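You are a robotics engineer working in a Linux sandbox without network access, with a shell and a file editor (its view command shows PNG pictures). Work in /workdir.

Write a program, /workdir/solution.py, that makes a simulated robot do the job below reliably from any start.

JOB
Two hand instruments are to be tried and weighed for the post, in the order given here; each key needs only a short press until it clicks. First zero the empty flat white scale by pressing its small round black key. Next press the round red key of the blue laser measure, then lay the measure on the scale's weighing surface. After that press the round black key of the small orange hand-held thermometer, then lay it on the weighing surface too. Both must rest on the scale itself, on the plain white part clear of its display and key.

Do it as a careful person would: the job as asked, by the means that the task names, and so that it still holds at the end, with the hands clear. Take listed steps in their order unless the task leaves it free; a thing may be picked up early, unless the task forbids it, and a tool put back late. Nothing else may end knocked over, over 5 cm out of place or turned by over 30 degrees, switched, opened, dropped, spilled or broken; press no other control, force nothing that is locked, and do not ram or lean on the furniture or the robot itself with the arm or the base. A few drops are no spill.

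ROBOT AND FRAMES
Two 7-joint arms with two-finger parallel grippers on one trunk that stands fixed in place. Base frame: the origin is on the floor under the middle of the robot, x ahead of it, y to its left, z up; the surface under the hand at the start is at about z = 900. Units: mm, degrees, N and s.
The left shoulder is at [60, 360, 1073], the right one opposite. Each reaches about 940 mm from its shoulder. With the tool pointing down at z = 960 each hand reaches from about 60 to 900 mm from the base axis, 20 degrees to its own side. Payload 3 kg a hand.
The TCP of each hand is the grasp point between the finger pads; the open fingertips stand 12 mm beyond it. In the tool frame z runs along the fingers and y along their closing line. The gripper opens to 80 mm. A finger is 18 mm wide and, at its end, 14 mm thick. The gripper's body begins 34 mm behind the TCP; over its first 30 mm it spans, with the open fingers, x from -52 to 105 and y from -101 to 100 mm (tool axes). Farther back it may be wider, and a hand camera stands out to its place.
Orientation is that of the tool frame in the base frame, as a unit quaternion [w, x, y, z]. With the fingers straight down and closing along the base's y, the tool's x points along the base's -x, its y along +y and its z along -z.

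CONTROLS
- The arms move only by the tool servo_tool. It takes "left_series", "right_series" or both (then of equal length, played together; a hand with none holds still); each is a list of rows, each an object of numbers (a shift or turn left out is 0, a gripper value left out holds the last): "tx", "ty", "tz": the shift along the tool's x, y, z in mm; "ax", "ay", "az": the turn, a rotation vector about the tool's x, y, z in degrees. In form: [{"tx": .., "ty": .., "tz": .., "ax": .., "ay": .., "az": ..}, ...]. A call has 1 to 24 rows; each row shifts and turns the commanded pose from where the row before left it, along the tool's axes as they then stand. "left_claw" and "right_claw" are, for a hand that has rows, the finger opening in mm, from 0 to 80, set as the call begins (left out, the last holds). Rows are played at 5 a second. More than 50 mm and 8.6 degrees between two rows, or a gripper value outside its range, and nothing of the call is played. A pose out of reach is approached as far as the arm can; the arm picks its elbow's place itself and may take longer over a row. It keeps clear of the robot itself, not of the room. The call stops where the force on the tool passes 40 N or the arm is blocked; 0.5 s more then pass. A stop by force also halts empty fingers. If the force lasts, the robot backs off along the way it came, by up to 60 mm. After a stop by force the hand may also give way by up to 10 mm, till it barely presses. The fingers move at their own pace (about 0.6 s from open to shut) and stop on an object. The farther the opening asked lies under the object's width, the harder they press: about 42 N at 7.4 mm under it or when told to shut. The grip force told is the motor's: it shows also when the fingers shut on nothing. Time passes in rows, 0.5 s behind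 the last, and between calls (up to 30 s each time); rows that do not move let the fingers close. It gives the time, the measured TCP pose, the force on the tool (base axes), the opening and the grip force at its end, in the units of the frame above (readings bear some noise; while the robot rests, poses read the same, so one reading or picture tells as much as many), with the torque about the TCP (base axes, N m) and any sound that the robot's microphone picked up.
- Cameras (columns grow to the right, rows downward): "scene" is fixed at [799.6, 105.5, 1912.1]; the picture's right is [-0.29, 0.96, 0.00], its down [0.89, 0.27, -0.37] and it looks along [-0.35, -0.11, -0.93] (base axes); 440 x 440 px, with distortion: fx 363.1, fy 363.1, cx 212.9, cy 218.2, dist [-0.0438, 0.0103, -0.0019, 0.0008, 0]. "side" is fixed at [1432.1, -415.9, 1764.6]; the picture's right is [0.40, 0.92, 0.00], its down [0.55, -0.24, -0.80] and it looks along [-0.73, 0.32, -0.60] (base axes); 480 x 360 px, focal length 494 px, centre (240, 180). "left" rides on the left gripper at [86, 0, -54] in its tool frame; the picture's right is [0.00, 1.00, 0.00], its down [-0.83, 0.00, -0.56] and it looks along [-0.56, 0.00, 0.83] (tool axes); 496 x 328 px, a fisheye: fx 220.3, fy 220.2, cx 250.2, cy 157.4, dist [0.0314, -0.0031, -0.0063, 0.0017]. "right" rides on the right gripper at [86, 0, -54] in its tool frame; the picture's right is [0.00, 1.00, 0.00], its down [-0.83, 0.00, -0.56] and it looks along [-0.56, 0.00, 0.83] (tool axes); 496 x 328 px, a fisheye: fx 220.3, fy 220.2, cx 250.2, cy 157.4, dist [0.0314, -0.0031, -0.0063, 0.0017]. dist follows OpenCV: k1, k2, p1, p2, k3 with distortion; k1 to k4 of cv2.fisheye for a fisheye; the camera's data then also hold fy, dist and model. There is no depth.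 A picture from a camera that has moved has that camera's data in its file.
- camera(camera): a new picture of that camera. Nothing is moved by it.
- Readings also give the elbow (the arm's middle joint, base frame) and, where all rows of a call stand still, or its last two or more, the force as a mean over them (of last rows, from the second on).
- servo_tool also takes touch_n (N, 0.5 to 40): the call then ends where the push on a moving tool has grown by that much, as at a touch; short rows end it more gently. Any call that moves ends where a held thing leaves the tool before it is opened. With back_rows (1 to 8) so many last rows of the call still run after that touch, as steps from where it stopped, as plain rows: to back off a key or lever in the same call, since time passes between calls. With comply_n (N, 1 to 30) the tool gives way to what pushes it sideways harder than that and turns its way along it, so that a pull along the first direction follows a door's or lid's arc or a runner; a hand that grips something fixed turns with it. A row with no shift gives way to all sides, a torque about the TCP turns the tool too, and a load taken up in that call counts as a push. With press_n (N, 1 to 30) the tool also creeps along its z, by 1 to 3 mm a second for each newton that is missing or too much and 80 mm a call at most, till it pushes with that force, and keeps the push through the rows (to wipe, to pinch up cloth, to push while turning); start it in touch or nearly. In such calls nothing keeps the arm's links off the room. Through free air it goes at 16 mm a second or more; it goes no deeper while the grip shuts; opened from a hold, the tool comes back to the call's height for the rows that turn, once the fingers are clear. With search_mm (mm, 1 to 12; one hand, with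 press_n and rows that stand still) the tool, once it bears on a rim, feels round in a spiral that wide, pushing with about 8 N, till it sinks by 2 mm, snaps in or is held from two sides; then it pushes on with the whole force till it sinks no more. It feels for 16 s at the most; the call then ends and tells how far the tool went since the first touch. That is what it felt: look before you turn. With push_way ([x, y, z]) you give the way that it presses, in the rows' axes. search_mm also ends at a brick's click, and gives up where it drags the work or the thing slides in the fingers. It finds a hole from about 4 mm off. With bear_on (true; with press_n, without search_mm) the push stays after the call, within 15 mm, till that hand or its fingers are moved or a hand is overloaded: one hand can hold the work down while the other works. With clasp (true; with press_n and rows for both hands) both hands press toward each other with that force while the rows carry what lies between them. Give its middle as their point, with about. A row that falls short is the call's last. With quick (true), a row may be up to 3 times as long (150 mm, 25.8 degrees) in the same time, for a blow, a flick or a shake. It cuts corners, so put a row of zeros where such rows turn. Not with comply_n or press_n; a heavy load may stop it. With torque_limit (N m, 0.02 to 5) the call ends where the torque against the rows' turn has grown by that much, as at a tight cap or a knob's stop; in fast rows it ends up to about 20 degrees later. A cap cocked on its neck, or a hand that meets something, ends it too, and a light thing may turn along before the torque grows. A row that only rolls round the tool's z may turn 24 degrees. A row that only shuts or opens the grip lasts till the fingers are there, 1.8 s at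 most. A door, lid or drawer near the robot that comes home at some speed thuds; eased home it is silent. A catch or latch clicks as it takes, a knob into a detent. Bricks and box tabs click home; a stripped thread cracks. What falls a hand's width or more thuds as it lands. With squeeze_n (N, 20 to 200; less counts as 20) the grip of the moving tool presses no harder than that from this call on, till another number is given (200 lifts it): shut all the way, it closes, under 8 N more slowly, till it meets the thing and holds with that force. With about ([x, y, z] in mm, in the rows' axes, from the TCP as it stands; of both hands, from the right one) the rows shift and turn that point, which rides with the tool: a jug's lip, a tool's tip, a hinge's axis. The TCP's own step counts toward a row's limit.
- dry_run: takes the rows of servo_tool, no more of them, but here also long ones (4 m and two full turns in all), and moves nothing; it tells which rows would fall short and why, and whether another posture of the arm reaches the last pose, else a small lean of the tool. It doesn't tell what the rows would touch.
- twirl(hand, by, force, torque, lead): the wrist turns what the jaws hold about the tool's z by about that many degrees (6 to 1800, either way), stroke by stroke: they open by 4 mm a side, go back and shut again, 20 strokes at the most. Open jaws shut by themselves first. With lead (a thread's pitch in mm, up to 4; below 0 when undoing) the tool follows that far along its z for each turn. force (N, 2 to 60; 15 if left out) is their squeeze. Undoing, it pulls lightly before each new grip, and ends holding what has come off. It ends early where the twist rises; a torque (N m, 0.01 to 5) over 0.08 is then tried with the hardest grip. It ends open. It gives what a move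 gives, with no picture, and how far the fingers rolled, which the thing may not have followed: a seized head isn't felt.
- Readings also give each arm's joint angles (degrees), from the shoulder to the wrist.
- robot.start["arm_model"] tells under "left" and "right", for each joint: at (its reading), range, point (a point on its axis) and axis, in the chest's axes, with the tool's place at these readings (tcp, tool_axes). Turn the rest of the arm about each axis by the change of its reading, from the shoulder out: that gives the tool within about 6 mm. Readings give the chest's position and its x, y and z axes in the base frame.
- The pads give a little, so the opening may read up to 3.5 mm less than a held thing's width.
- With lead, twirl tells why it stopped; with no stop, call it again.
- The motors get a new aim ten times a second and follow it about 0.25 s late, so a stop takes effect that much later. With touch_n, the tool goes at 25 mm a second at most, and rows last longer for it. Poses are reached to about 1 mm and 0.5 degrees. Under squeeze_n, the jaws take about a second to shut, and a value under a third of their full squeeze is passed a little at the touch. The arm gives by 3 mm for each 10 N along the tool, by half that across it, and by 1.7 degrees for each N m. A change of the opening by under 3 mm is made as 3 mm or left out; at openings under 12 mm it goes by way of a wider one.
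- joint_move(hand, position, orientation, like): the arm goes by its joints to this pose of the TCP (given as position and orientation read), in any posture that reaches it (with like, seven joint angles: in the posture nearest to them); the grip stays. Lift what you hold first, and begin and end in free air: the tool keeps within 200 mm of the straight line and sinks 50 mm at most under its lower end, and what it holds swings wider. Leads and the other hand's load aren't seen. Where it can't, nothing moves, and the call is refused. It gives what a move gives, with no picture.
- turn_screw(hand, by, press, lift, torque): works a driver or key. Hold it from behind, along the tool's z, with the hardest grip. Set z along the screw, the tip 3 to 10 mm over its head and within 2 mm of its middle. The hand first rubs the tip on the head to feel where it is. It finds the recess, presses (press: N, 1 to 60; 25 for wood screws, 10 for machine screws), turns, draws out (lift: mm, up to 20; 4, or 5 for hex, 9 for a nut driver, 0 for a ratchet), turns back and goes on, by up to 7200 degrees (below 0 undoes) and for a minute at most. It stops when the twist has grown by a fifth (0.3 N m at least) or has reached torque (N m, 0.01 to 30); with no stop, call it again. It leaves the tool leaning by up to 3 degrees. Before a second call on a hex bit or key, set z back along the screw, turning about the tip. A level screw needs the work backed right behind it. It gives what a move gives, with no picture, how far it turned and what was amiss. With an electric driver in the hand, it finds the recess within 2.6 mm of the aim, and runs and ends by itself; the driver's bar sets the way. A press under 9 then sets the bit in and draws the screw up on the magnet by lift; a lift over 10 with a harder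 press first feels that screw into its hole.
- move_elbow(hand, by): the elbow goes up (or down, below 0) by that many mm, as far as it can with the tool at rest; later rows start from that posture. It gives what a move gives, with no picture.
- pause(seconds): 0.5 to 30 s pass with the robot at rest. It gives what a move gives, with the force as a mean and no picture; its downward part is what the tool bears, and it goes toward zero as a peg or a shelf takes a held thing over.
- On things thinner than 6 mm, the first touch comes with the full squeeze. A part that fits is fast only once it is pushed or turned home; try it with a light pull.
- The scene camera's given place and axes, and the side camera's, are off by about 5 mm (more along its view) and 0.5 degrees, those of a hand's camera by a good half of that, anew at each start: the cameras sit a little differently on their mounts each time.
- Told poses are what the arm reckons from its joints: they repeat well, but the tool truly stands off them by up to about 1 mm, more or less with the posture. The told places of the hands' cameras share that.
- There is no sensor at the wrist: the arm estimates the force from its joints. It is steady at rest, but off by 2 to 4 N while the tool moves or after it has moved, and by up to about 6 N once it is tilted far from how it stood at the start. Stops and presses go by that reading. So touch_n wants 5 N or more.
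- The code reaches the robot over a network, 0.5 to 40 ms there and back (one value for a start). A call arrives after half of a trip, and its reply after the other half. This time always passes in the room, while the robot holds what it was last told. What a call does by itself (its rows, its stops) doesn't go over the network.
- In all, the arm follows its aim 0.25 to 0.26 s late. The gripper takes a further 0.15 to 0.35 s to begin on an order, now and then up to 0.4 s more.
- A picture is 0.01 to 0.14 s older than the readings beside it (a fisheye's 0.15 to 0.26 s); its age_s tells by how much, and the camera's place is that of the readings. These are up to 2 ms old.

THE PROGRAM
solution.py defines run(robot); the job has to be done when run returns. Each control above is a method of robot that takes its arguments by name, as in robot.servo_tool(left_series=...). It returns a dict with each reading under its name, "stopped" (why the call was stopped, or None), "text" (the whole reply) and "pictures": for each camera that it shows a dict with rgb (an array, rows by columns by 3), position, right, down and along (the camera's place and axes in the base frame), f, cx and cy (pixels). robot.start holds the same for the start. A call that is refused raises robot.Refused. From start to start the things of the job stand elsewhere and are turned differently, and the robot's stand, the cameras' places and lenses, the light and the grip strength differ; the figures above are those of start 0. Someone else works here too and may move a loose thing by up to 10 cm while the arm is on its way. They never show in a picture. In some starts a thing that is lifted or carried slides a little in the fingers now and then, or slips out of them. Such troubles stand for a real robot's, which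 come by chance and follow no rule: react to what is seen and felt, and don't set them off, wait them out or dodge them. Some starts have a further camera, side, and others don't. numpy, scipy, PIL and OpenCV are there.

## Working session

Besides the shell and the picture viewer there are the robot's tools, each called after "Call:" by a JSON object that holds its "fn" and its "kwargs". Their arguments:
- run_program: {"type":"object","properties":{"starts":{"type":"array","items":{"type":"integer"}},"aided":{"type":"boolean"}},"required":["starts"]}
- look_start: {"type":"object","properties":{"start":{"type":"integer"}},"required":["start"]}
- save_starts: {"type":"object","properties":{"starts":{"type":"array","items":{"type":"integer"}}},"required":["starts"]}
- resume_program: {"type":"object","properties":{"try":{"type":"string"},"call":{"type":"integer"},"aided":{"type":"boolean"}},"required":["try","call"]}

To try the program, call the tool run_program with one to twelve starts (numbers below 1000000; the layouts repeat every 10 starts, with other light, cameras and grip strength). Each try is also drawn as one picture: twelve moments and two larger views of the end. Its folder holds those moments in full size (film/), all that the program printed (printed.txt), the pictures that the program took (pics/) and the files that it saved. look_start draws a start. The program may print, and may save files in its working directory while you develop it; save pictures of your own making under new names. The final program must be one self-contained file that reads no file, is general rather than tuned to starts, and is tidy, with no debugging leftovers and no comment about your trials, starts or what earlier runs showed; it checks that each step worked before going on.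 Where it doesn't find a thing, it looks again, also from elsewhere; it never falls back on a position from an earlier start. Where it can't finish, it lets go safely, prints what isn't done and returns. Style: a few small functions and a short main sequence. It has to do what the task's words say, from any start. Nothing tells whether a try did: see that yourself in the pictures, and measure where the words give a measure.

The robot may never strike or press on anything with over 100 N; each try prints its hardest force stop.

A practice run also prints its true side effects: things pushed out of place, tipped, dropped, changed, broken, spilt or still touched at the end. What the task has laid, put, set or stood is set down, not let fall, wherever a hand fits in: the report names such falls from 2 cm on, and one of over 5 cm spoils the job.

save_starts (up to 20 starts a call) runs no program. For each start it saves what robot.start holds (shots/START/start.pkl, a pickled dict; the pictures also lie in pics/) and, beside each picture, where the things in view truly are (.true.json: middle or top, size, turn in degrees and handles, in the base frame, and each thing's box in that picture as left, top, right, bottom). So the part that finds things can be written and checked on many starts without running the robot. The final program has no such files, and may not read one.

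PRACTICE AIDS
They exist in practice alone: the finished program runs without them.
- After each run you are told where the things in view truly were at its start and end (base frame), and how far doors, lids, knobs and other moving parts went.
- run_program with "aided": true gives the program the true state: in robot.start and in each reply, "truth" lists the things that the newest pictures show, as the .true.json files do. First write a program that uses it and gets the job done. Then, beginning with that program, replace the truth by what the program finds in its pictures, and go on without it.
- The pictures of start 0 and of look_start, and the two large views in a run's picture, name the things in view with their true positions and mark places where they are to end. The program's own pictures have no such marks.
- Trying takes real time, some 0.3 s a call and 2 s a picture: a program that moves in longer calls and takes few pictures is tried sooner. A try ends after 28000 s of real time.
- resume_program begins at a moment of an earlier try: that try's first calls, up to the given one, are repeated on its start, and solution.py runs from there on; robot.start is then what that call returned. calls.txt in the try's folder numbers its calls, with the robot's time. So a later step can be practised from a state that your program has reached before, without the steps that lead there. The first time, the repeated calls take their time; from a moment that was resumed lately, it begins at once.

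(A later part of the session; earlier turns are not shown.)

View /workdir/v/ends.png

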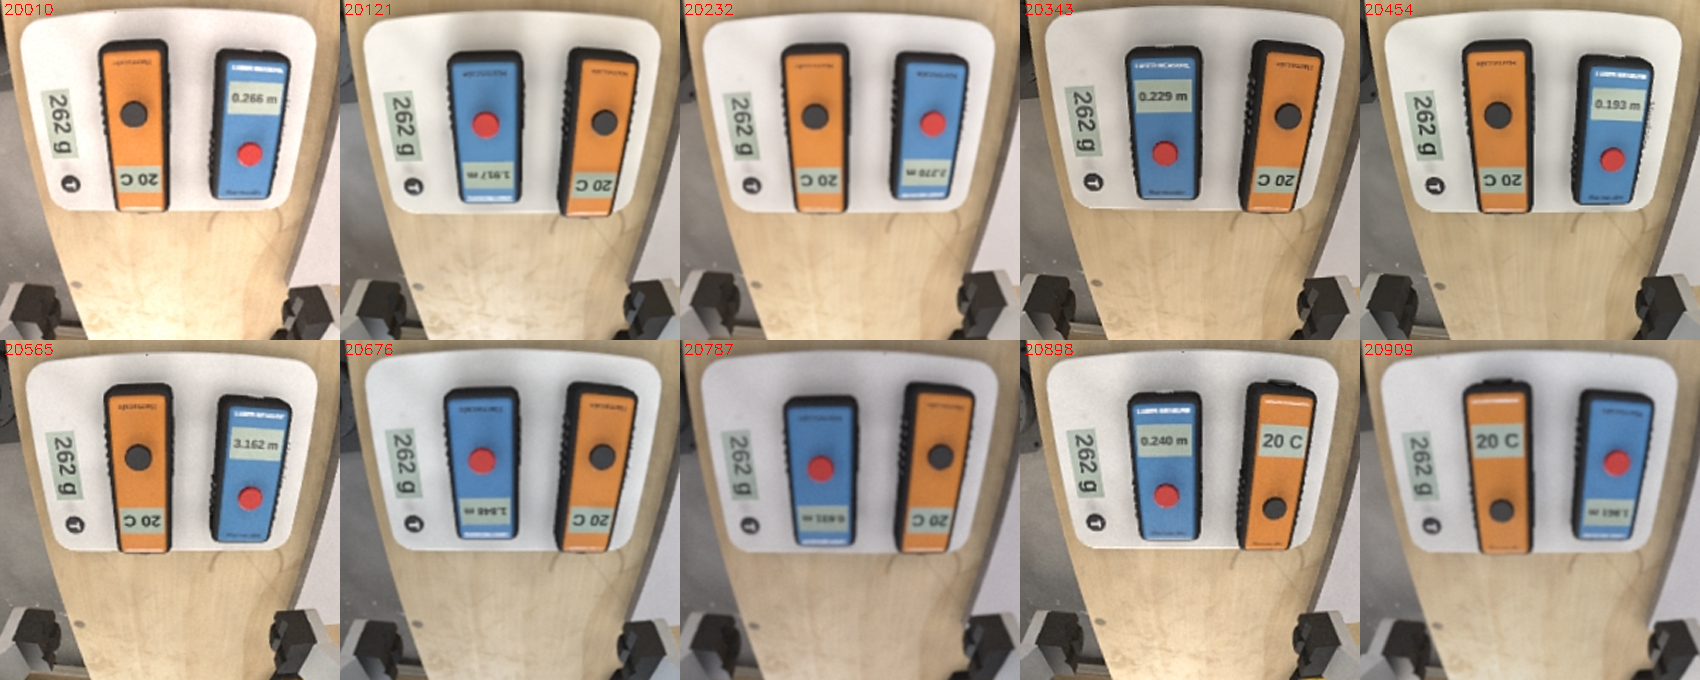

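View /workdir/runs/027_start20565/film.png

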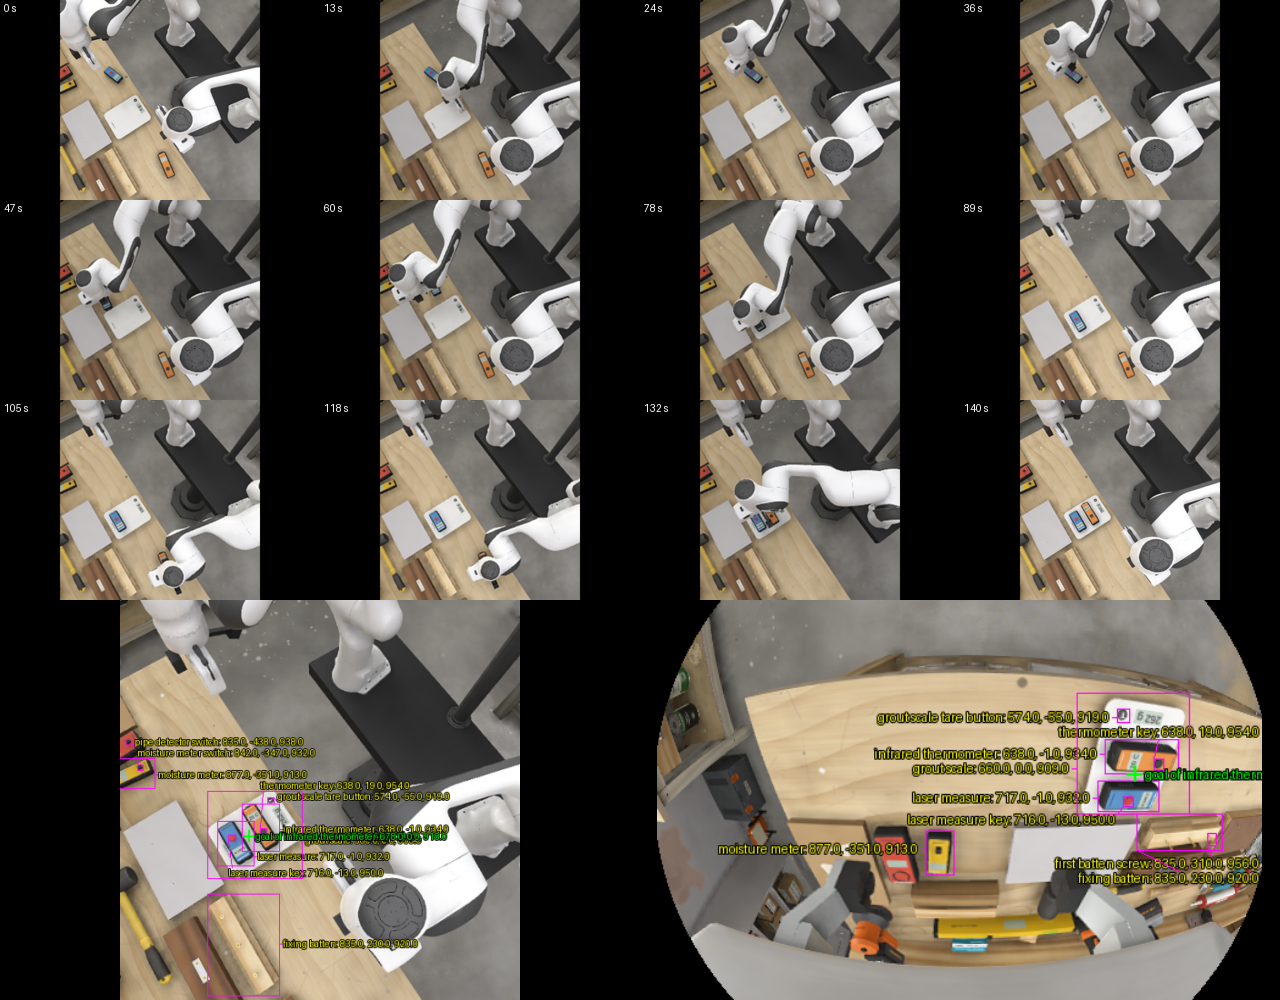

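Call:
{"fn": "run_program", "kwargs": {"starts": [431070,512341,603852,714563,825674,936785,147896,258907,369018,470129]}}

```text
start 431070: the program ran to its end; ended at 114 s after 92 calls; force stops 0; side effects: none; picture: runs/028_start431070/film.png
truly, at the start (base frame, mm): grout scale tare button middle [524.0, -105.0, 919.0], slid to -0.0 (shut 0.0, open 2.0); laser measure key middle [556.0, -342.0, 932.0], slid to -0.0 (shut 0.0, open 3.0); laser measure middle [567.0, -336.0, 914.0], turned -61.0 degrees; grout scale pan top [628.0, -50.0, 918.0], turned -90.0 degrees; thermometer key middle [587.0, 372.0, 936.0], slid to -0.0 (shut 0.0, open 3.0); infrared thermometer middle [573.0, 358.0, 916.0], turned 137.0 degrees; grout scale middle [610.0, -50.0, 909.0], turned -90.0 degrees; first batten screw middle [785.0, 260.0, 956.0], slid to 0.0 (shut 0.0, open 29.0); fixing batten middle [785.0, 180.0, 920.0], turned -90.0 degrees; moisture meter switch middle [792.0, -397.0, 932.0], slid to 0.0 (shut 0.0, open 12.0); marked side panel middle [835.0, -115.0, 909.0], turned -90.0 degrees; moisture meter middle [827.0, -401.0, 913.0], turned -96.0 degrees; pipe detector switch middle [785.0, -488.0, 938.0], slid to 0.0 (shut 0.0, open 12.0)
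truly, at the end (base frame, mm): grout scale tare button middle [524.0, -105.0, 919.0], slid to -0.0 (shut 0.0, open 2.0); laser measure key middle [666.0, -62.0, 950.0], slid to -0.0 (shut 0.0, open 3.0); laser measure middle [666.0, -50.0, 932.0], turned 0.0 degrees; grout scale pan top [628.0, -50.0, 918.0], turned -90.0 degrees; thermometer key middle [586.0, -33.0, 954.0], slid to -0.0 (shut 0.0, open 3.0); infrared thermometer middle [586.0, -53.0, 934.0], turned 179.0 degrees; first batten screw middle [785.0, 260.0, 956.0], slid to 0.0 (shut 0.0, open 29.0); moisture meter switch middle [792.0, -397.0, 932.0], slid to 0.0 (shut 0.0, open 12.0); fixing batten middle [785.0, 180.0, 920.0], turned -90.0 degrees; third batten screw middle [785.0, 100.0, 956.0], slid to 0.0 (shut 0.0, open 29.0); grout scale middle [610.0, -50.0, 909.0], turned -90.0 degrees; pipe detector switch middle [785.0, -488.0, 938.0], slid to 0.0 (shut 0.0, open 12.0); moisture meter middle [827.0, -401.0, 913.0], turned -96.0 degrees; pinned back panel middle [815.0, 470.0, 916.0], turned -90.0 degrees; pipe detector middle [830.0, -485.0, 916.0], turned -87.0 degrees
truly, parts that move: grout scale tare button slides from 0 (shut) to 2 (open) mm: -0 at the start, -0 to -0 on the way, -0 at the end; laser measure key slides from 0 (shut) to 3 (open) mm: -0 at the start, -0 to -0 on the way, -0 at the end; thermometer key slides from 0 (shut) to 3 (open) mm: -0 at the start, -0 to -0 on the way, -0 at the end; first batten screw slides from 0 (shut) to 29 (open) mm: 0 at the start, 0 to 0 on the way, 0 at the end; moisture meter switch slides from 0 (shut) to 12 (open) mm: 0 at the start, 0 to 0 on the way, 0 at the end; pipe detector switch slides from 0 (shut) to 12 (open) mm: 0 at the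 start, 0 to 0 on the way, 0 at the end; third panel pin slides from 0 (shut) to 16 (open) mm: 0 at the start, 0 to 0 on the way, 0 at the end; fitting bench right drawer slides from 0 (shut) to 310 (open) mm: 0 at the start, 0 to 0 on the way, 0 at the end
Done: the scale is zeroed, and both instruments are tried and rest on it.

start 512341: the program ran to its end; ended at 120 s after 91 calls; force stops 0; side effects: none; picture: runs/028_start512341/film.png
truly, at the start (base frame, mm): grout scale tare button middle [574.0, -55.0, 919.0], slid to -0.0 (shut 0.0, open 2.0); laser measure key middle [603.0, -260.0, 932.0], slid to -0.0 (shut 0.0, open 3.0); laser measure middle [592.0, -255.0, 914.0], turned 64.0 degrees; grout scale pan top [678.0, 0.0, 918.0], turned -90.0 degrees; thermometer key middle [626.0, 370.0, 936.0], slid to -0.0 (shut 0.0, open 3.0); infrared thermometer middle [643.0, 359.0, 916.0], turned -122.0 degrees; grout scale middle [660.0, 0.0, 909.0], turned -90.0 degrees; moisture meter switch middle [842.0, -347.0, 932.0], slid to 0.0 (shut 0.0, open 12.0); marked side panel middle [885.0, -65.0, 909.0], turned -90.0 degrees; first batten screw middle [835.0, 310.0, 956.0], slid to 0.0 (shut 0.0, open 29.0); second batten screw middle [835.0, 230.0, 956.0], slid to 0.0 (shut 0.0, open 29.0); moisture meter middle [877.0, -351.0, 913.0], turned -96.0 degrees; pipe detector switch middle [835.0, -438.0, 938.0], slid to 0.0 (shut 0.0, open 12.0); third batten screw middle [835.0, 150.0, 956.0], slid to 0.0 (shut 0.0, open 29.0); fixing batten middle [835.0, 230.0, 920.0], turned -90.0 degrees
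truly, at the end (base frame, mm): grout scale tare button middle [574.0, -55.0, 919.0], slid to -0.0 (shut 0.0, open 2.0); laser measure key middle [716.0, 12.0, 950.0], slid to -0.0 (shut 0.0, open 3.0); laser measure middle [716.0, 0.0, 932.0], turned -179.0 degrees; grout scale pan top [678.0, 0.0, 918.0], turned -90.0 degrees; thermometer key middle [638.0, 20.0, 954.0], slid to -0.0 (shut 0.0, open 3.0); infrared thermometer middle [638.0, 0.0, 934.0], turned 180.0 degrees; first batten screw middle [835.0, 310.0, 956.0], slid to 0.0 (shut 0.0, open 29.0); second batten screw middle [835.0, 230.0, 956.0], slid to 0.0 (shut 0.0, open 29.0); moisture meter switch middle [842.0, -347.0, 932.0], slid to 0.0 (shut 0.0, open 12.0); third batten screw middle [835.0, 150.0, 956.0], slid to 0.0 (shut 0.0, open 29.0); fixing batten middle [835.0, 230.0, 920.0], turned -90.0 degrees; moisture meter middle [877.0, -351.0, 913.0], turned -96.0 degrees; grout scale middle [660.0, 0.0, 909.0], turned -90.0 degrees
truly, parts that move: grout scale tare button slides from 0 (shut) to 2 (open) mm: -0 at the start, -0 to -0 on the way, -0 at the end; laser measure key slides from 0 (shut) to 3 (open) mm: -0 at the start, -0 to -0 on the way, -0 at the end; thermometer key slides from 0 (shut) to 3 (open) mm: -0 at the start, -0 to -0 on the way, -0 at the end; moisture meter switch slides from 0 (shut) to 12 (open) mm: 0 at the start, 0 to 0 on the way, 0 at the end; first batten screw slides from 0 (shut) to 29 (open) mm: 0 at the start, 0 to 0 on the way, 0 at the end; second batten screw slides from 0 (shut) to 29 (open) mm: 0 at the start, 0 to 0 on the way, 0 at the end; pipe detector switch slides from 0 (shut) to 12 (open) mm: 0 at the start, 0 to 0 on the way, 0 at the end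; third batten screw slides from 0 (shut) to 29 (open) mm: 0 at the start, 0 to 0 on the way, 0 at the end
Done: the scale is zeroed, and both instruments are tried and rest on it.

start 603852: the program ran to its end; ended at 110 s after 85 calls; force stops 0; side effects: none; picture: runs/028_start603852/film.png
truly, at the start (base frame, mm): grout scale tare button middle [624.0, -55.0, 919.0], slid to -0.0 (shut 0.0, open 2.0); laser measure key middle [679.0, -144.0, 932.0], slid to -0.0 (shut 0.0, open 3.0); laser measure middle [668.0, -140.0, 914.0], turned 73.0 degrees; grout scale pan top [728.0, 0.0, 918.0], turned -90.0 degrees; thermometer key middle [645.0, 221.0, 936.0], slid to -0.0 (shut 0.0, open 3.0); infrared thermometer middle [660.0, 208.0, 916.0], turned -131.0 degrees; moisture meter switch middle [892.0, -347.0, 932.0], slid to 0.0 (shut 0.0, open 12.0); second batten screw middle [885.0, 230.0, 956.0], slid to 0.0 (shut 0.0, open 29.0); first batten screw middle [885.0, 310.0, 956.0], slid to 0.0 (shut 0.0, open 29.0); third batten screw middle [885.0, 150.0, 956.0], slid to 0.0 (shut 0.0, open 29.0); grout scale middle [710.0, 0.0, 909.0], turned -90.0 degrees; pipe detector switch middle [885.0, -438.0, 938.0], slid to 0.0 (shut 0.0, open 12.0); fixing batten middle [885.0, 230.0, 920.0], turned -90.0 degrees; moisture meter middle [927.0, -351.0, 913.0], turned -96.0 degrees; pipe detector middle [930.0, -435.0, 916.0], turned -87.0 degrees
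truly, at the end (base frame, mm): grout scale tare button middle [624.0, -55.0, 919.0], slid to -0.0 (shut 0.0, open 2.0); laser measure key middle [769.0, 10.0, 950.0], slid to -0.0 (shut 0.0, open 3.0); laser measure middle [769.0, -2.0, 932.0], turned -180.0 degrees; grout scale pan top [728.0, 0.0, 918.0], turned -90.0 degrees; thermometer key middle [688.0, 19.0, 954.0], slid to -0.0 (shut 0.0, open 3.0); infrared thermometer middle [689.0, -1.0, 934.0], turned -180.0 degrees; first batten screw middle [885.0, 310.0, 956.0], slid to 0.0 (shut 0.0, open 29.0); second batten screw middle [885.0, 230.0, 956.0], slid to 0.0 (shut 0.0, open 29.0); moisture meter switch middle [892.0, -347.0, 932.0], slid to 0.0 (shut 0.0, open 12.0); third batten screw middle [885.0, 150.0, 956.0], slid to 0.0 (shut 0.0, open 29.0); fixing batten middle [885.0, 230.0, 920.0], turned -90.0 degrees
truly, parts that move: grout scale tare button slides from 0 (shut) to 2 (open) mm: -0 at the start, -0 to -0 on the way, -0 at the end; laser measure key slides from 0 (shut) to 3 (open) mm: -0 at the start, -0 to -0 on the way, -0 at the end; thermometer key slides from 0 (shut) to 3 (open) mm: -0 at the start, -0 to -0 on the way, -0 at the end; moisture meter switch slides from 0 (shut) to 12 (open) mm: 0 at the start, 0 to 0 on the way, 0 at the end; second batten screw slides from 0 (shut) to 29 (open) mm: 0 at the start, 0 to 0 on the way, 0 at the end; first batten screw slides from 0 (shut) to 29 (open) mm: 0 at the start, 0 to 0 on the way, 0 at the end; third batten screw slides from 0 (shut) to 29 (open) mm: 0 at the start, 0 to 0 on the way, 0 at the end; pipe detector switch slides from 0 (shut) to 12 (open) mm: 0 at the start, 0 to 0 on the way, 0 at the end
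Done: the scale is zeroed, and both instruments are tried and rest on it.

start 714563: the program ran to its end; ended at 111 s after 87 calls; force stops 0; side effects: none; picture: runs/028_start714563/film.png
truly, at the start (base frame, mm): grout scale tare button middle [524.0, -55.0, 919.0], slid to -0.0 (shut 0.0, open 2.0); laser measure key middle [572.0, -142.0, 932.0], slid to -0.0 (shut 0.0, open 3.0); laser measure middle [584.0, -145.0, 914.0], turned -105.0 degrees; grout scale pan top [628.0, 0.0, 918.0], turned -90.0 degrees; thermometer key middle [564.0, 235.0, 936.0], slid to -0.0 (shut 0.0, open 3.0); infrared thermometer middle [574.0, 218.0, 916.0], turned -150.0 degrees; first batten screw middle [785.0, 310.0, 956.0], slid to 0.0 (shut 0.0, open 29.0); moisture meter switch middle [792.0, -347.0, 932.0], slid to 0.0 (shut 0.0, open 12.0); second batten screw middle [785.0, 230.0, 956.0], slid to 0.0 (shut 0.0, open 29.0); fixing batten middle [785.0, 230.0, 920.0], turned -90.0 degrees; moisture meter middle [827.0, -351.0, 913.0], turned -96.0 degrees; pipe detector switch middle [785.0, -438.0, 938.0], slid to 0.0 (shut 0.0, open 12.0); grout scale middle [610.0, 0.0, 909.0], turned -90.0 degrees; third batten screw middle [785.0, 150.0, 956.0], slid to 0.0 (shut 0.0, open 29.0); marked side panel middle [835.0, -65.0, 909.0], turned -90.0 degrees; pinned back panel middle [815.0, 520.0, 916.0], turned -90.0 degrees
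truly, at the end (base frame, mm): grout scale tare button middle [524.0, -55.0, 919.0], slid to -0.0 (shut 0.0, open 2.0); laser measure key middle [668.0, -12.0, 950.0], slid to -0.0 (shut 0.0, open 3.0); laser measure middle [668.0, 0.0, 932.0], turned 0.0 degrees; grout scale pan top [628.0, 0.0, 918.0], turned -90.0 degrees; thermometer key middle [588.0, 21.0, 954.0], slid to -0.0 (shut 0.0, open 3.0); infrared thermometer middle [588.0, 1.0, 934.0], turned 180.0 degrees; first batten screw middle [785.0, 310.0, 956.0], slid to 0.0 (shut 0.0, open 29.0); second batten screw middle [785.0, 230.0, 956.0], slid to 0.0 (shut 0.0, open 29.0); moisture meter switch middle [792.0, -347.0, 932.0], slid to 0.0 (shut 0.0, open 12.0); third batten screw middle [785.0, 150.0, 956.0], slid to 0.0 (shut 0.0, open 29.0); fixing batten middle [785.0, 230.0, 920.0], turned -90.0 degrees; pipe detector switch middle [785.0, -438.0, 938.0], slid to 0.0 (shut 0.0, open 12.0); moisture meter middle [827.0, -351.0, 913.0], turned -96.0 degrees; pipe detector middle [830.0, -435.0, 916.0], turned -87.0 degrees; grout scale middle [610.0, 0.0, 909.0], turned -90.0 degrees
truly, parts that move: grout scale tare button slides from 0 (shut) to 2 (open) mm: -0 at the start, -0 to -0 on the way, -0 at the end; laser measure key slides from 0 (shut) to 3 (open) mm: -0 at the start, -0 to -0 on the way, -0 at the end; thermometer key slides from 0 (shut) to 3 (open) mm: -0 at the start, -0 to -0 on the way, -0 at the end; first batten screw slides from 0 (shut) to 29 (open) mm: 0 at the start, 0 to 0 on the way, 0 at the end; moisture meter switch slides from 0 (shut) to 12 (open) mm: 0 at the start, 0 to 0 on the way, 0 at the end; second batten screw slides from 0 (shut) to 29 (open) mm: 0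 at the start, 0 to 0 on the way, 0 at the end; pipe detector switch slides from 0 (shut) to 12 (open) mm: 0 at the start, 0 to 0 on the way, 0 at the end; third batten screw slides from 0 (shut) to 29 (open) mm: 0 at the start, 0 to 0 on the way, 0 at the end
Done: the scale is zeroed, and both instruments are tried and rest on it.

start 825674: the program ran to its end; ended at 117 s after 84 calls; force stops 0; side effects: none; picture: runs/028_start825674/film.png
truly, at the start (base frame, mm): grout scale tare button middle [624.0, -55.0, 919.0], slid to -0.0 (shut 0.0, open 2.0); laser measure key middle [787.0, -231.0, 932.0], slid to -0.0 (shut 0.0, open 3.0); laser measure middle [788.0, -219.0, 914.0], turned -7.0 degrees; grout scale pan top [728.0, 0.0, 918.0], turned -90.0 degrees; thermometer key middle [670.0, 421.0, 936.0], slid to -0.0 (shut 0.0, open 3.0); infrared thermometer middle [666.0, 402.0, 916.0], turned 168.0 degrees; first batten screw middle [885.0, 310.0, 956.0], slid to 0.0 (shut 0.0, open 29.0); second batten screw middle [885.0, 230.0, 956.0], slid to 0.0 (shut 0.0, open 29.0); grout scale middle [710.0, 0.0, 909.0], turned -90.0 degrees; third batten screw middle [885.0, 150.0, 956.0], slid to 0.0 (shut 0.0, open 29.0); fixing batten middle [885.0, 230.0, 920.0], turned -90.0 degrees; moisture meter switch middle [892.0, -347.0, 932.0], slid to 0.0 (shut 0.0, open 12.0); pipe detector switch middle [885.0, -438.0, 938.0], slid to 0.0 (shut 0.0, open 12.0); moisture meter middle [927.0, -351.0, 913.0], turned -96.0 degrees; marked side panel middle [935.0, -65.0, 909.0], turned -90.0 degrees
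truly, at the end (base frame, mm): grout scale tare button middle [624.0, -55.0, 919.0], slid to -0.0 (shut 0.0, open 2.0); laser measure key middle [692.0, -13.0, 950.0], slid to -0.0 (shut 0.0, open 3.0); laser measure middle [692.0, -1.0, 932.0], turned 0.0 degrees; grout scale pan top [728.0, 0.0, 918.0], turned -90.0 degrees; thermometer key middle [768.0, 20.0, 954.0], slid to -0.0 (shut 0.0, open 3.0); infrared thermometer middle [768.0, 0.0, 934.0], turned 180.0 degrees; first batten screw middle [885.0, 310.0, 956.0], slid to 0.0 (shut 0.0, open 29.0); second batten screw middle [885.0, 230.0, 956.0], slid to 0.0 (shut 0.0, open 29.0); moisture meter switch middle [892.0, -347.0, 932.0], slid to 0.0 (shut 0.0, open 12.0); third batten screw middle [885.0, 150.0, 956.0], slid to 0.0 (shut 0.0, open 29.0); fixing batten middle [885.0, 230.0, 920.0], turned -90.0 degrees
truly, parts that move: grout scale tare button slides from 0 (shut) to 2 (open) mm: -0 at the start, -0 to -0 on the way, -0 at the end; laser measure key slides from 0 (shut) to 3 (open) mm: -0 at the start, -0 to -0 on the way, -0 at the end; thermometer key slides from 0 (shut) to 3 (open) mm: -0 at the start, -0 to -0 on the way, -0 at the end; first batten screw slides from 0 (shut) to 29 (open) mm: 0 at the start, 0 to 0 on the way, 0 at the end; second batten screw slides from 0 (shut) to 29 (open) mm: 0 at the start, 0 to 0 on the way, 0 at the end; third batten screw slides from 0 (shut) to 29 (open) mm: 0 at the start, 0 to 0 on the way, 0 at the end; moisture meter switch slides from 0 (shut) to 12 (open) mm: 0 at the start, 0 to 0 on the way, 0 at the end; pipe detector switch slides from 0 (shut) to 12 (open) mm: 0 at the start, 0 to 0 on the way, 0 at the end
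Done: the scale is zeroed, and both instruments are tried and rest on it.

start 936785: the program ran to its end; ended at 112 s after 85 calls; force stops 0; side effects: none; picture: runs/028_start936785/film.png
truly, at the start (base frame, mm): grout scale tare button middle [574.0, -55.0, 919.0], slid to -0.0 (shut 0.0, open 2.0); laser measure key middle [606.0, -274.0, 932.0], slid to -0.0 (shut 0.0, open 3.0); laser measure middle [602.0, -262.0, 914.0], turned 17.0 degrees; grout scale pan top [678.0, 0.0, 918.0], turned -90.0 degrees; thermometer key middle [626.0, 348.0, 936.0], slid to -0.0 (shut 0.0, open 3.0); infrared thermometer middle [623.0, 328.0, 916.0], turned 170.0 degrees; first batten screw middle [835.0, 310.0, 956.0], slid to 0.0 (shut 0.0, open 29.0); second batten screw middle [835.0, 230.0, 956.0], slid to 0.0 (shut 0.0, open 29.0); fixing batten middle [835.0, 230.0, 920.0], turned -90.0 degrees; moisture meter switch middle [842.0, -347.0, 932.0], slid to 0.0 (shut 0.0, open 12.0); third batten screw middle [835.0, 150.0, 956.0], slid to 0.0 (shut 0.0, open 29.0); pipe detector switch middle [835.0, -438.0, 938.0], slid to 0.0 (shut 0.0, open 12.0); moisture meter middle [877.0, -351.0, 913.0], turned -96.0 degrees; grout scale middle [660.0, 0.0, 909.0], turned -90.0 degrees; pinned back panel middle [865.0, 520.0, 916.0], turned -90.0 degrees; pipe detector middle [880.0, -435.0, 916.0], turned -87.0 degrees
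truly, at the end (base frame, mm): grout scale tare button middle [574.0, -55.0, 919.0], slid to -0.0 (shut 0.0, open 2.0); laser measure key middle [719.0, -12.0, 950.0], slid to -0.0 (shut 0.0, open 3.0); laser measure middle [719.0, 0.0, 932.0], turned -1.0 degrees; grout scale pan top [678.0, 0.0, 918.0], turned -90.0 degrees; thermometer key middle [638.0, 19.0, 954.0], slid to -0.0 (shut 0.0, open 3.0); infrared thermometer middle [638.0, -1.0, 934.0], turned -180.0 degrees; first batten screw middle [835.0, 310.0, 956.0], slid to 0.0 (shut 0.0, open 29.0); second batten screw middle [835.0, 230.0, 956.0], slid to 0.0 (shut 0.0, open 29.0); moisture meter switch middle [842.0, -347.0, 932.0], slid to 0.0 (shut 0.0, open 12.0); third batten screw middle [835.0, 150.0, 956.0], slid to 0.0 (shut 0.0, open 29.0); fixing batten middle [835.0, 230.0, 920.0], turned -90.0 degrees; moisture meter middle [877.0, -351.0, 913.0], turned -96.0 degrees; grout scale middle [660.0, 0.0, 909.0], turned -90.0 degrees
truly, parts that move: grout scale tare button slides from 0 (shut) to 2 (open) mm: -0 at the start, -0 to -0 on the way, -0 at the end; laser measure key slides from 0 (shut) to 3 (open) mm: -0 at the start, -0 to -0 on the way, -0 at the end; thermometer key slides from 0 (shut) to 3 (open) mm: -0 at the start, -0 to -0 on the way, -0 at the end; first batten screw slides from 0 (shut) to 29 (open) mm: 0 at the start, 0 to 0 on the way, 0 at the end; second batten screw slides from 0 (shut) to 29 (open) mm: 0 at the start, 0 to 0 on the way, 0 at the end; moisture meter switch slides from 0 (shut) to 12 (open) mm: 0 at the start, 0 to 0 on the way, 0 at the end; third batten screw slides from 0 (shut) to 29 (open) mm: 0 at the start, 0 to 0 on the way, 0 at the end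; pipe detector switch slides from 0 (shut) to 12 (open) mm: 0 at the start, 0 to 0 on the way, 0 at the end
Done: the scale is zeroed, and both instruments are tried and rest on it.

start 147896: the program ran to its end; ended at 128 s after 95 calls; force stops 0; side effects: none; picture: runs/028_start147896/film.png
truly, at the start (base frame, mm): grout scale tare button middle [574.0, -5.0, 919.0], slid to -0.0 (shut 0.0, open 2.0); laser measure key middle [748.0, -274.0, 932.0], slid to -0.0 (shut 0.0, open 3.0); laser measure middle [736.0, -272.0, 914.0], turned 82.0 degrees; grout scale pan top [678.0, 50.0, 918.0], turned -90.0 degrees; thermometer key middle [739.0, 262.0, 936.0], slid to -0.0 (shut 0.0, open 3.0); infrared thermometer middle [723.0, 250.0, 916.0], turned 128.0 degrees; first batten screw middle [835.0, 360.0, 956.0], slid to 0.0 (shut 0.0, open 29.0); second batten screw middle [835.0, 280.0, 956.0], slid to 0.0 (shut 0.0, open 29.0); moisture meter switch middle [842.0, -297.0, 932.0], slid to 0.0 (shut 0.0, open 12.0); third batten screw middle [835.0, 200.0, 956.0], slid to 0.0 (shut 0.0, open 29.0); fixing batten middle [835.0, 280.0, 920.0], turned -90.0 degrees; pipe detector switch middle [835.0, -388.0, 938.0], slid to 0.0 (shut 0.0, open 12.0); moisture meter middle [877.0, -301.0, 913.0], turned -96.0 degrees; grout scale middle [660.0, 50.0, 909.0], turned -90.0 degrees; pipe detector middle [880.0, -385.0, 916.0], turned -87.0 degrees; marked side panel middle [885.0, -15.0, 909.0], turned -90.0 degrees
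truly, at the end (base frame, mm): grout scale tare button middle [574.0, -5.0, 919.0], slid to -0.0 (shut 0.0, open 2.0); laser measure key middle [642.0, 61.0, 950.0], slid to -0.0 (shut 0.0, open 3.0); laser measure middle [642.0, 49.0, 932.0], turned 180.0 degrees; grout scale pan top [678.0, 50.0, 918.0], turned -90.0 degrees; thermometer key middle [719.0, 70.0, 954.0], slid to -0.0 (shut 0.0, open 3.0); infrared thermometer middle [719.0, 50.0, 934.0], turned 180.0 degrees; second batten screw middle [835.0, 280.0, 956.0], slid to 0.0 (shut 0.0, open 29.0); first batten screw middle [835.0, 360.0, 956.0], slid to 0.0 (shut 0.0, open 29.0); third batten screw middle [835.0, 200.0, 956.0], slid to 0.0 (shut 0.0, open 29.0); moisture meter switch middle [842.0, -297.0, 932.0], slid to 0.0 (shut 0.0, open 12.0); pipe detector switch middle [835.0, -388.0, 938.0], slid to 0.0 (shut 0.0, open 12.0); fixing batten middle [835.0, 280.0, 920.0], turned -90.0 degrees; grout scale middle [660.0, 50.0, 909.0], turned -90.0 degrees; moisture meter middle [877.0, -301.0, 913.0], turned -96.0 degrees; pipe detector middle [880.0, -385.0, 916.0], turned -87.0 degrees
truly, parts that move: grout scale tare button slides from 0 (shut) to 2 (open) mm: -0 at the start, -0 to -0 on the way, -0 at the end; laser measure key slides from 0 (shut) to 3 (open) mm: -0 at the start, -0 to -0 on the way, -0 at the end; thermometer key slides from 0 (shut) to 3 (open) mm: -0 at the start, -0 to -0 on the way, -0 at the end; first batten screw slides from 0 (shut) to 29 (open) mm: 0 at the start, 0 to 0 on the way, 0 at the end; second batten screw slides from 0 (shut) to 29 (open) mm: 0 at the start, 0 to 0 on the way, 0 at the end; moisture meter switch slides from 0 (shut) to 12 (open) mm: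 0 at the start, 0 to 0 on the way, 0 at the end; third batten screw slides from 0 (shut) to 29 (open) mm: 0 at the start, 0 to 0 on the way, 0 at the end; pipe detector switch slides from 0 (shut) to 12 (open) mm: 0 at the start, 0 to 0 on the way, 0 at the end
Done: the scale is zeroed, and both instruments are tried and rest on it.

start 258907: the program ran to its end; ended at 110 s after 87 calls; force stops 0; side effects: none; picture: runs/028_start258907/film.png
truly, at the start (base frame, mm): grout scale tare button middle [624.0, -5.0, 919.0], slid to -0.0 (shut 0.0, open 2.0); laser measure key middle [656.0, -140.0, 932.0], slid to -0.0 (shut 0.0, open 3.0); laser measure middle [645.0, -143.0, 914.0], turned 106.0 degrees; grout scale pan top [728.0, 50.0, 918.0], turned -90.0 degrees; thermometer key middle [786.0, 318.0, 936.0], slid to -0.0 (shut 0.0, open 3.0); infrared thermometer middle [775.0, 302.0, 916.0], turned 146.0 degrees; grout scale middle [710.0, 50.0, 909.0], turned -90.0 degrees; moisture meter switch middle [892.0, -297.0, 932.0], slid to 0.0 (shut 0.0, open 12.0); pipe detector switch middle [885.0, -388.0, 938.0], slid to 0.0 (shut 0.0, open 12.0)
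truly, at the end (base frame, mm): grout scale tare button middle [624.0, -5.0, 919.0], slid to -0.0 (shut 0.0, open 2.0); laser measure key middle [691.0, 61.0, 950.0], slid to -0.0 (shut 0.0, open 3.0); laser measure middle [691.0, 49.0, 932.0], turned 180.0 degrees; grout scale pan top [728.0, 50.0, 918.0], turned -90.0 degrees; thermometer key middle [770.0, 71.0, 954.0], slid to -0.0 (shut 0.0, open 3.0); infrared thermometer middle [770.0, 51.0, 934.0], turned -180.0 degrees; first batten screw middle [885.0, 360.0, 956.0], slid to 0.0 (shut 0.0, open 29.0); grout scale middle [710.0, 50.0, 909.0], turned -90.0 degrees; third batten screw middle [885.0, 200.0, 956.0], slid to 0.0 (shut 0.0, open 29.0); pipe detector switch middle [885.0, -388.0, 938.0], slid to 0.0 (shut 0.0, open 12.0); moisture meter switch middle [892.0, -297.0, 932.0], slid to 0.0 (shut 0.0, open 12.0); fixing batten middle [885.0, 280.0, 920.0], turned -90.0 degrees
truly, parts that move: grout scale tare button slides from 0 (shut) to 2 (open) mm: -0 at the start, -0 to -0 on the way, -0 at the end; laser measure key slides from 0 (shut) to 3 (open) mm: -0 at the start, -0 to -0 on the way, -0 at the end; thermometer key slides from 0 (shut) to 3 (open) mm: -0 at the start, -0 to -0 on the way, -0 at the end; moisture meter switch slides from 0 (shut) to 12 (open) mm: 0 at the start, 0 to 0 on the way, 0 at the end; pipe detector switch slides from 0 (shut) to 12 (open) mm: 0 at the start, 0 to 0 on the way, 0 at the end; first batten screw slides from 0 (shut) to 29 (open) mm: 0 at the start, 0 to 0 on the way, 0 at the end; fitting bench right drawer slides from 0 (shut) to 310 (open) mm: 0 at the start, 0 to 0 on the way, 0 at the end; fitting bench middle drawer slides from 0 (shut) to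 310 (open) mm: 0 at the start, 0 to 0 on the way, 0 at the end
Done: the scale is zeroed, and both instruments are tried and rest on it.

start 369018: the program ran to its end; ended at 122 s after 95 calls; force stops 0; side effects: none; picture: runs/028_start369018/film.png
truly, at the start (base frame, mm): grout scale tare button middle [624.0, -5.0, 919.0], slid to -0.0 (shut 0.0, open 2.0); laser measure key middle [629.0, -224.0, 932.0], slid to -0.0 (shut 0.0, open 3.0); laser measure middle [632.0, -212.0, 914.0], turned -14.0 degrees; grout scale pan top [728.0, 50.0, 918.0], turned -90.0 degrees; thermometer key middle [718.0, 213.0, 936.0], slid to -0.0 (shut 0.0, open 3.0); infrared thermometer middle [704.0, 228.0, 916.0], turned 43.0 degrees; grout scale middle [710.0, 50.0, 909.0], turned -90.0 degrees; second batten screw middle [885.0, 280.0, 956.0], slid to 0.0 (shut 0.0, open 29.0); fixing batten middle [885.0, 280.0, 920.0], turned -90.0 degrees; moisture meter switch middle [892.0, -297.0, 932.0], slid to 0.0 (shut 0.0, open 12.0)
truly, at the end (base frame, mm): grout scale tare button middle [624.0, -5.0, 919.0], slid to -0.0 (shut 0.0, open 2.0); laser measure key middle [692.0, 39.0, 950.0], slid to -0.0 (shut 0.0, open 3.0); laser measure middle [692.0, 51.0, 932.0], turned 0.0 degrees; grout scale pan top [728.0, 50.0, 918.0], turned -90.0 degrees; thermometer key middle [767.0, 29.0, 954.0], slid to -0.0 (shut 0.0, open 3.0); infrared thermometer middle [767.0, 49.0, 934.0], turned 0.0 degrees; second batten screw middle [885.0, 280.0, 956.0], slid to 0.0 (shut 0.0, open 29.0); grout scale middle [710.0, 50.0, 909.0], turned -90.0 degrees; third batten screw middle [885.0, 200.0, 956.0], slid to 0.0 (shut 0.0, open 29.0); pipe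 detector switch middle [885.0, -388.0, 938.0], slid to 0.0 (shut 0.0, open 12.0); moisture meter switch middle [892.0, -297.0, 932.0], slid to 0.0 (shut 0.0, open 12.0); fixing batten middle [885.0, 280.0, 920.0], turned -90.0 degrees
truly, parts that move: grout scale tare button slides from 0 (shut) to 2 (open) mm: -0 at the start, -0 to -0 on the way, -0 at the end; laser measure key slides from 0 (shut) to 3 (open) mm: -0 at the start, -0 to -0 on the way, -0 at the end; thermometer key slides from 0 (shut) to 3 (open) mm: -0 at the start, -0 to -0 on the way, -0 at the end; second batten screw slides from 0 (shut) to 29 (open) mm: 0 at the start, 0 to 0 on the way, 0 at the end; moisture meter switch slides from 0 (shut) to 12 (open) mm: 0 at the start, 0 to 0 on the way, 0 at the end; pipe detector switch slides from 0 (shut) to 12 (open) mm: 0 at the start, 0 to 0 on the way, 0 at the end; fitting bench right drawer slides from 0 (shut) to 310 (open) mm: 0 at the start, 0 to 0 on the way, 0 at the end; fitting bench middle drawer slides from 0 (shut) to 310 (open) mm: 0 at the start, 0 to 0 on the way, 0 at the end
Done: the scale is zeroed, and both instruments are tried and rest on it.

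start 470129: the program ran to its end; ended at 134 s after 95 calls; force stops 0; side effects: none; picture: runs/028_start470129/film.png
truly, at the start (base frame, mm): grout scale tare button middle [524.0, -105.0, 919.0], slid to -0.0 (shut 0.0, open 2.0); laser measure key middle [620.0, -327.0, 932.0], slid to -0.0 (shut 0.0, open 3.0); laser measure middle [622.0, -339.0, 914.0], turned -171.0 degrees; grout scale pan top [628.0, -50.0, 918.0], turned -90.0 degrees; thermometer key middle [584.0, 327.0, 936.0], slid to -0.0 (shut 0.0, open 3.0); infrared thermometer middle [596.0, 343.0, 916.0], turned -38.0 degrees; second batten screw middle [785.0, 180.0, 956.0], slid to 0.0 (shut 0.0, open 29.0); grout scale middle [610.0, -50.0, 909.0], turned -90.0 degrees; third batten screw middle [785.0, 100.0, 956.0], slid to 0.0 (shut 0.0, open 29.0); first batten screw middle [785.0, 260.0, 956.0], slid to 0.0 (shut 0.0, open 29.0); fixing batten middle [785.0, 180.0, 920.0], turned -90.0 degrees; moisture meter switch middle [792.0, -397.0, 932.0], slid to 0.0 (shut 0.0, open 12.0); marked side panel middle [835.0, -115.0, 909.0], turned -90.0 degrees; old cabinet rail middle [900.0, 180.0, 919.0], turned -90.0 degrees; moisture meter middle [827.0, -401.0, 913.0], turned -96.0 degrees; pipe detector switch middle [785.0, -488.0, 938.0], slid to 0.0 (shut 0.0, open 12.0)
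truly, at the end (base frame, mm): grout scale tare button middle [524.0, -105.0, 919.0], slid to -0.0 (shut 0.0, open 2.0); laser measure key middle [669.0, -42.0, 950.0], slid to -0.0 (shut 0.0, open 3.0); laser measure middle [669.0, -54.0, 932.0], turned 179.0 degrees; grout scale pan top [628.0, -50.0, 918.0], turned -90.0 degrees; thermometer key middle [588.0, -70.0, 954.0], slid to -0.0 (shut 0.0, open 3.0); infrared thermometer middle [588.0, -50.0, 934.0], turned 0.0 degrees; first batten screw middle [785.0, 260.0, 956.0], slid to 0.0 (shut 0.0, open 29.0); second batten screw middle [785.0, 180.0, 956.0], slid to 0.0 (shut 0.0, open 29.0); moisture meter switch middle [792.0, -397.0, 932.0], slid to 0.0 (shut 0.0, open 12.0); fixing batten middle [785.0, 180.0, 920.0], turned -90.0 degrees; grout scale middle [610.0, -50.0, 909.0], turned -90.0 degrees; third batten screw middle [785.0, 100.0, 956.0], slid to 0.0 (shut 0.0, open 29.0); pipe detector switch middle [785.0, -488.0, 938.0], slid to 0.0 (shut 0.0, open 12.0); moisture meter middle [827.0, -401.0, 913.0], turned -96.0 degrees; pinned back panel middle [815.0, 470.0, 916.0], turned -90.0 degrees; pipe detector middle [830.0, -485.0, 916.0], turned -87.0 degrees
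truly, parts that move: grout scale tare button slides from 0 (shut) to 2 (open) mm: -0 at the start, -0 to -0 on the way, -0 at the end; laser measure key slides from 0 (shut) to 3 (open) mm: -0 at the start, -0 to -0 on the way, -0 at the end; thermometer key slides from 0 (shut) to 3 (open) mm: -0 at the start, -0 to -0 on the way, -0 at the end; second batten screw slides from 0 (shut) to 29 (open) mm: 0 at the start, 0 to 0 on the way, 0 at the end; third batten screw slides from 0 (shut) to 29 (open) mm: 0 at the start, 0 to 0 on the way, 0 at the end; first batten screw slides from 0 (shut) to 29 (open) mm: 0 at the start, 0 to 0 on the way, 0 at the end; moisture meter switch slides from 0 (shut) to 12 (open) mm: 0 at the start, 0 to 0 on the way, 0 at the end; pipe detector switch slides from 0 (shut) to 12 (open) mm: 0 at the start, 0 to 0 on the way, 0 at the end
Done: the scale is zeroed, and both instruments are tried and rest on it.
```

```bash
cd /workdir && cmp core.py solution.py && echo same && grep -n "open(\|pickle\|truth\|imwrite" solution.py; cat runs/02[78]_*/printed.txt | sort | uniq -c; grep -il "thud" runs/02[78]_*/calls.txt; python - <<'E'
import glob,cv2,numpy as np
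T=[]
for d in sorted(glob.glob('runs/028_*')):
    f=sorted(glob.glob(d+'/pics/*_left.png')+glob.glob(d+'/pics/*_right.png'),key=lambda p:p.split('/')[-1])[-1]
    im=cv2.resize(cv2.imread(f)[20:200,130:370],(320,240),interpolation=cv2.INTER_CUBIC)
    cv2.putText(im,d[-6:],(3,234),0,.5,(0,0,255),1); T.append(im)
cv2.imwrite('v/ends2.png',np.vstack([np.hstack(T[:5]),np.hstack(T[5:])]))
E
```

```text
same
     20 Done: the scale is zeroed, and both instruments are tried and rest on it.
      1 The laser measure has slipped from the fingers.
      1 The laser measure is not in its slot yet.
```

View /workdir/v/ends2.png

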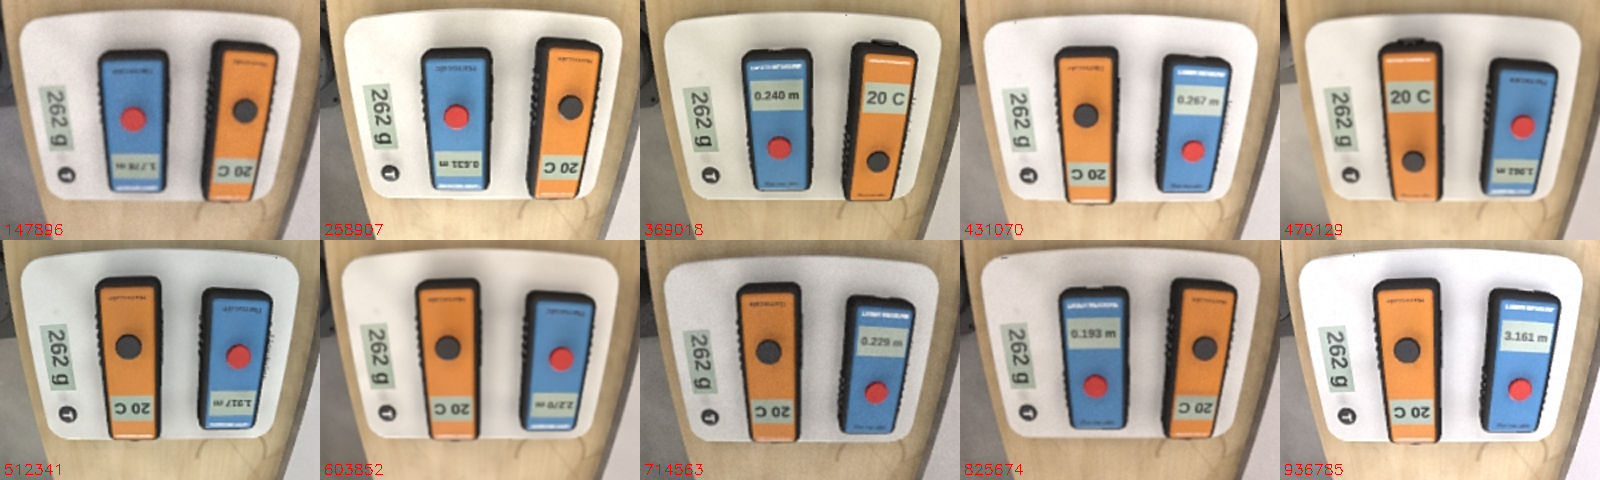

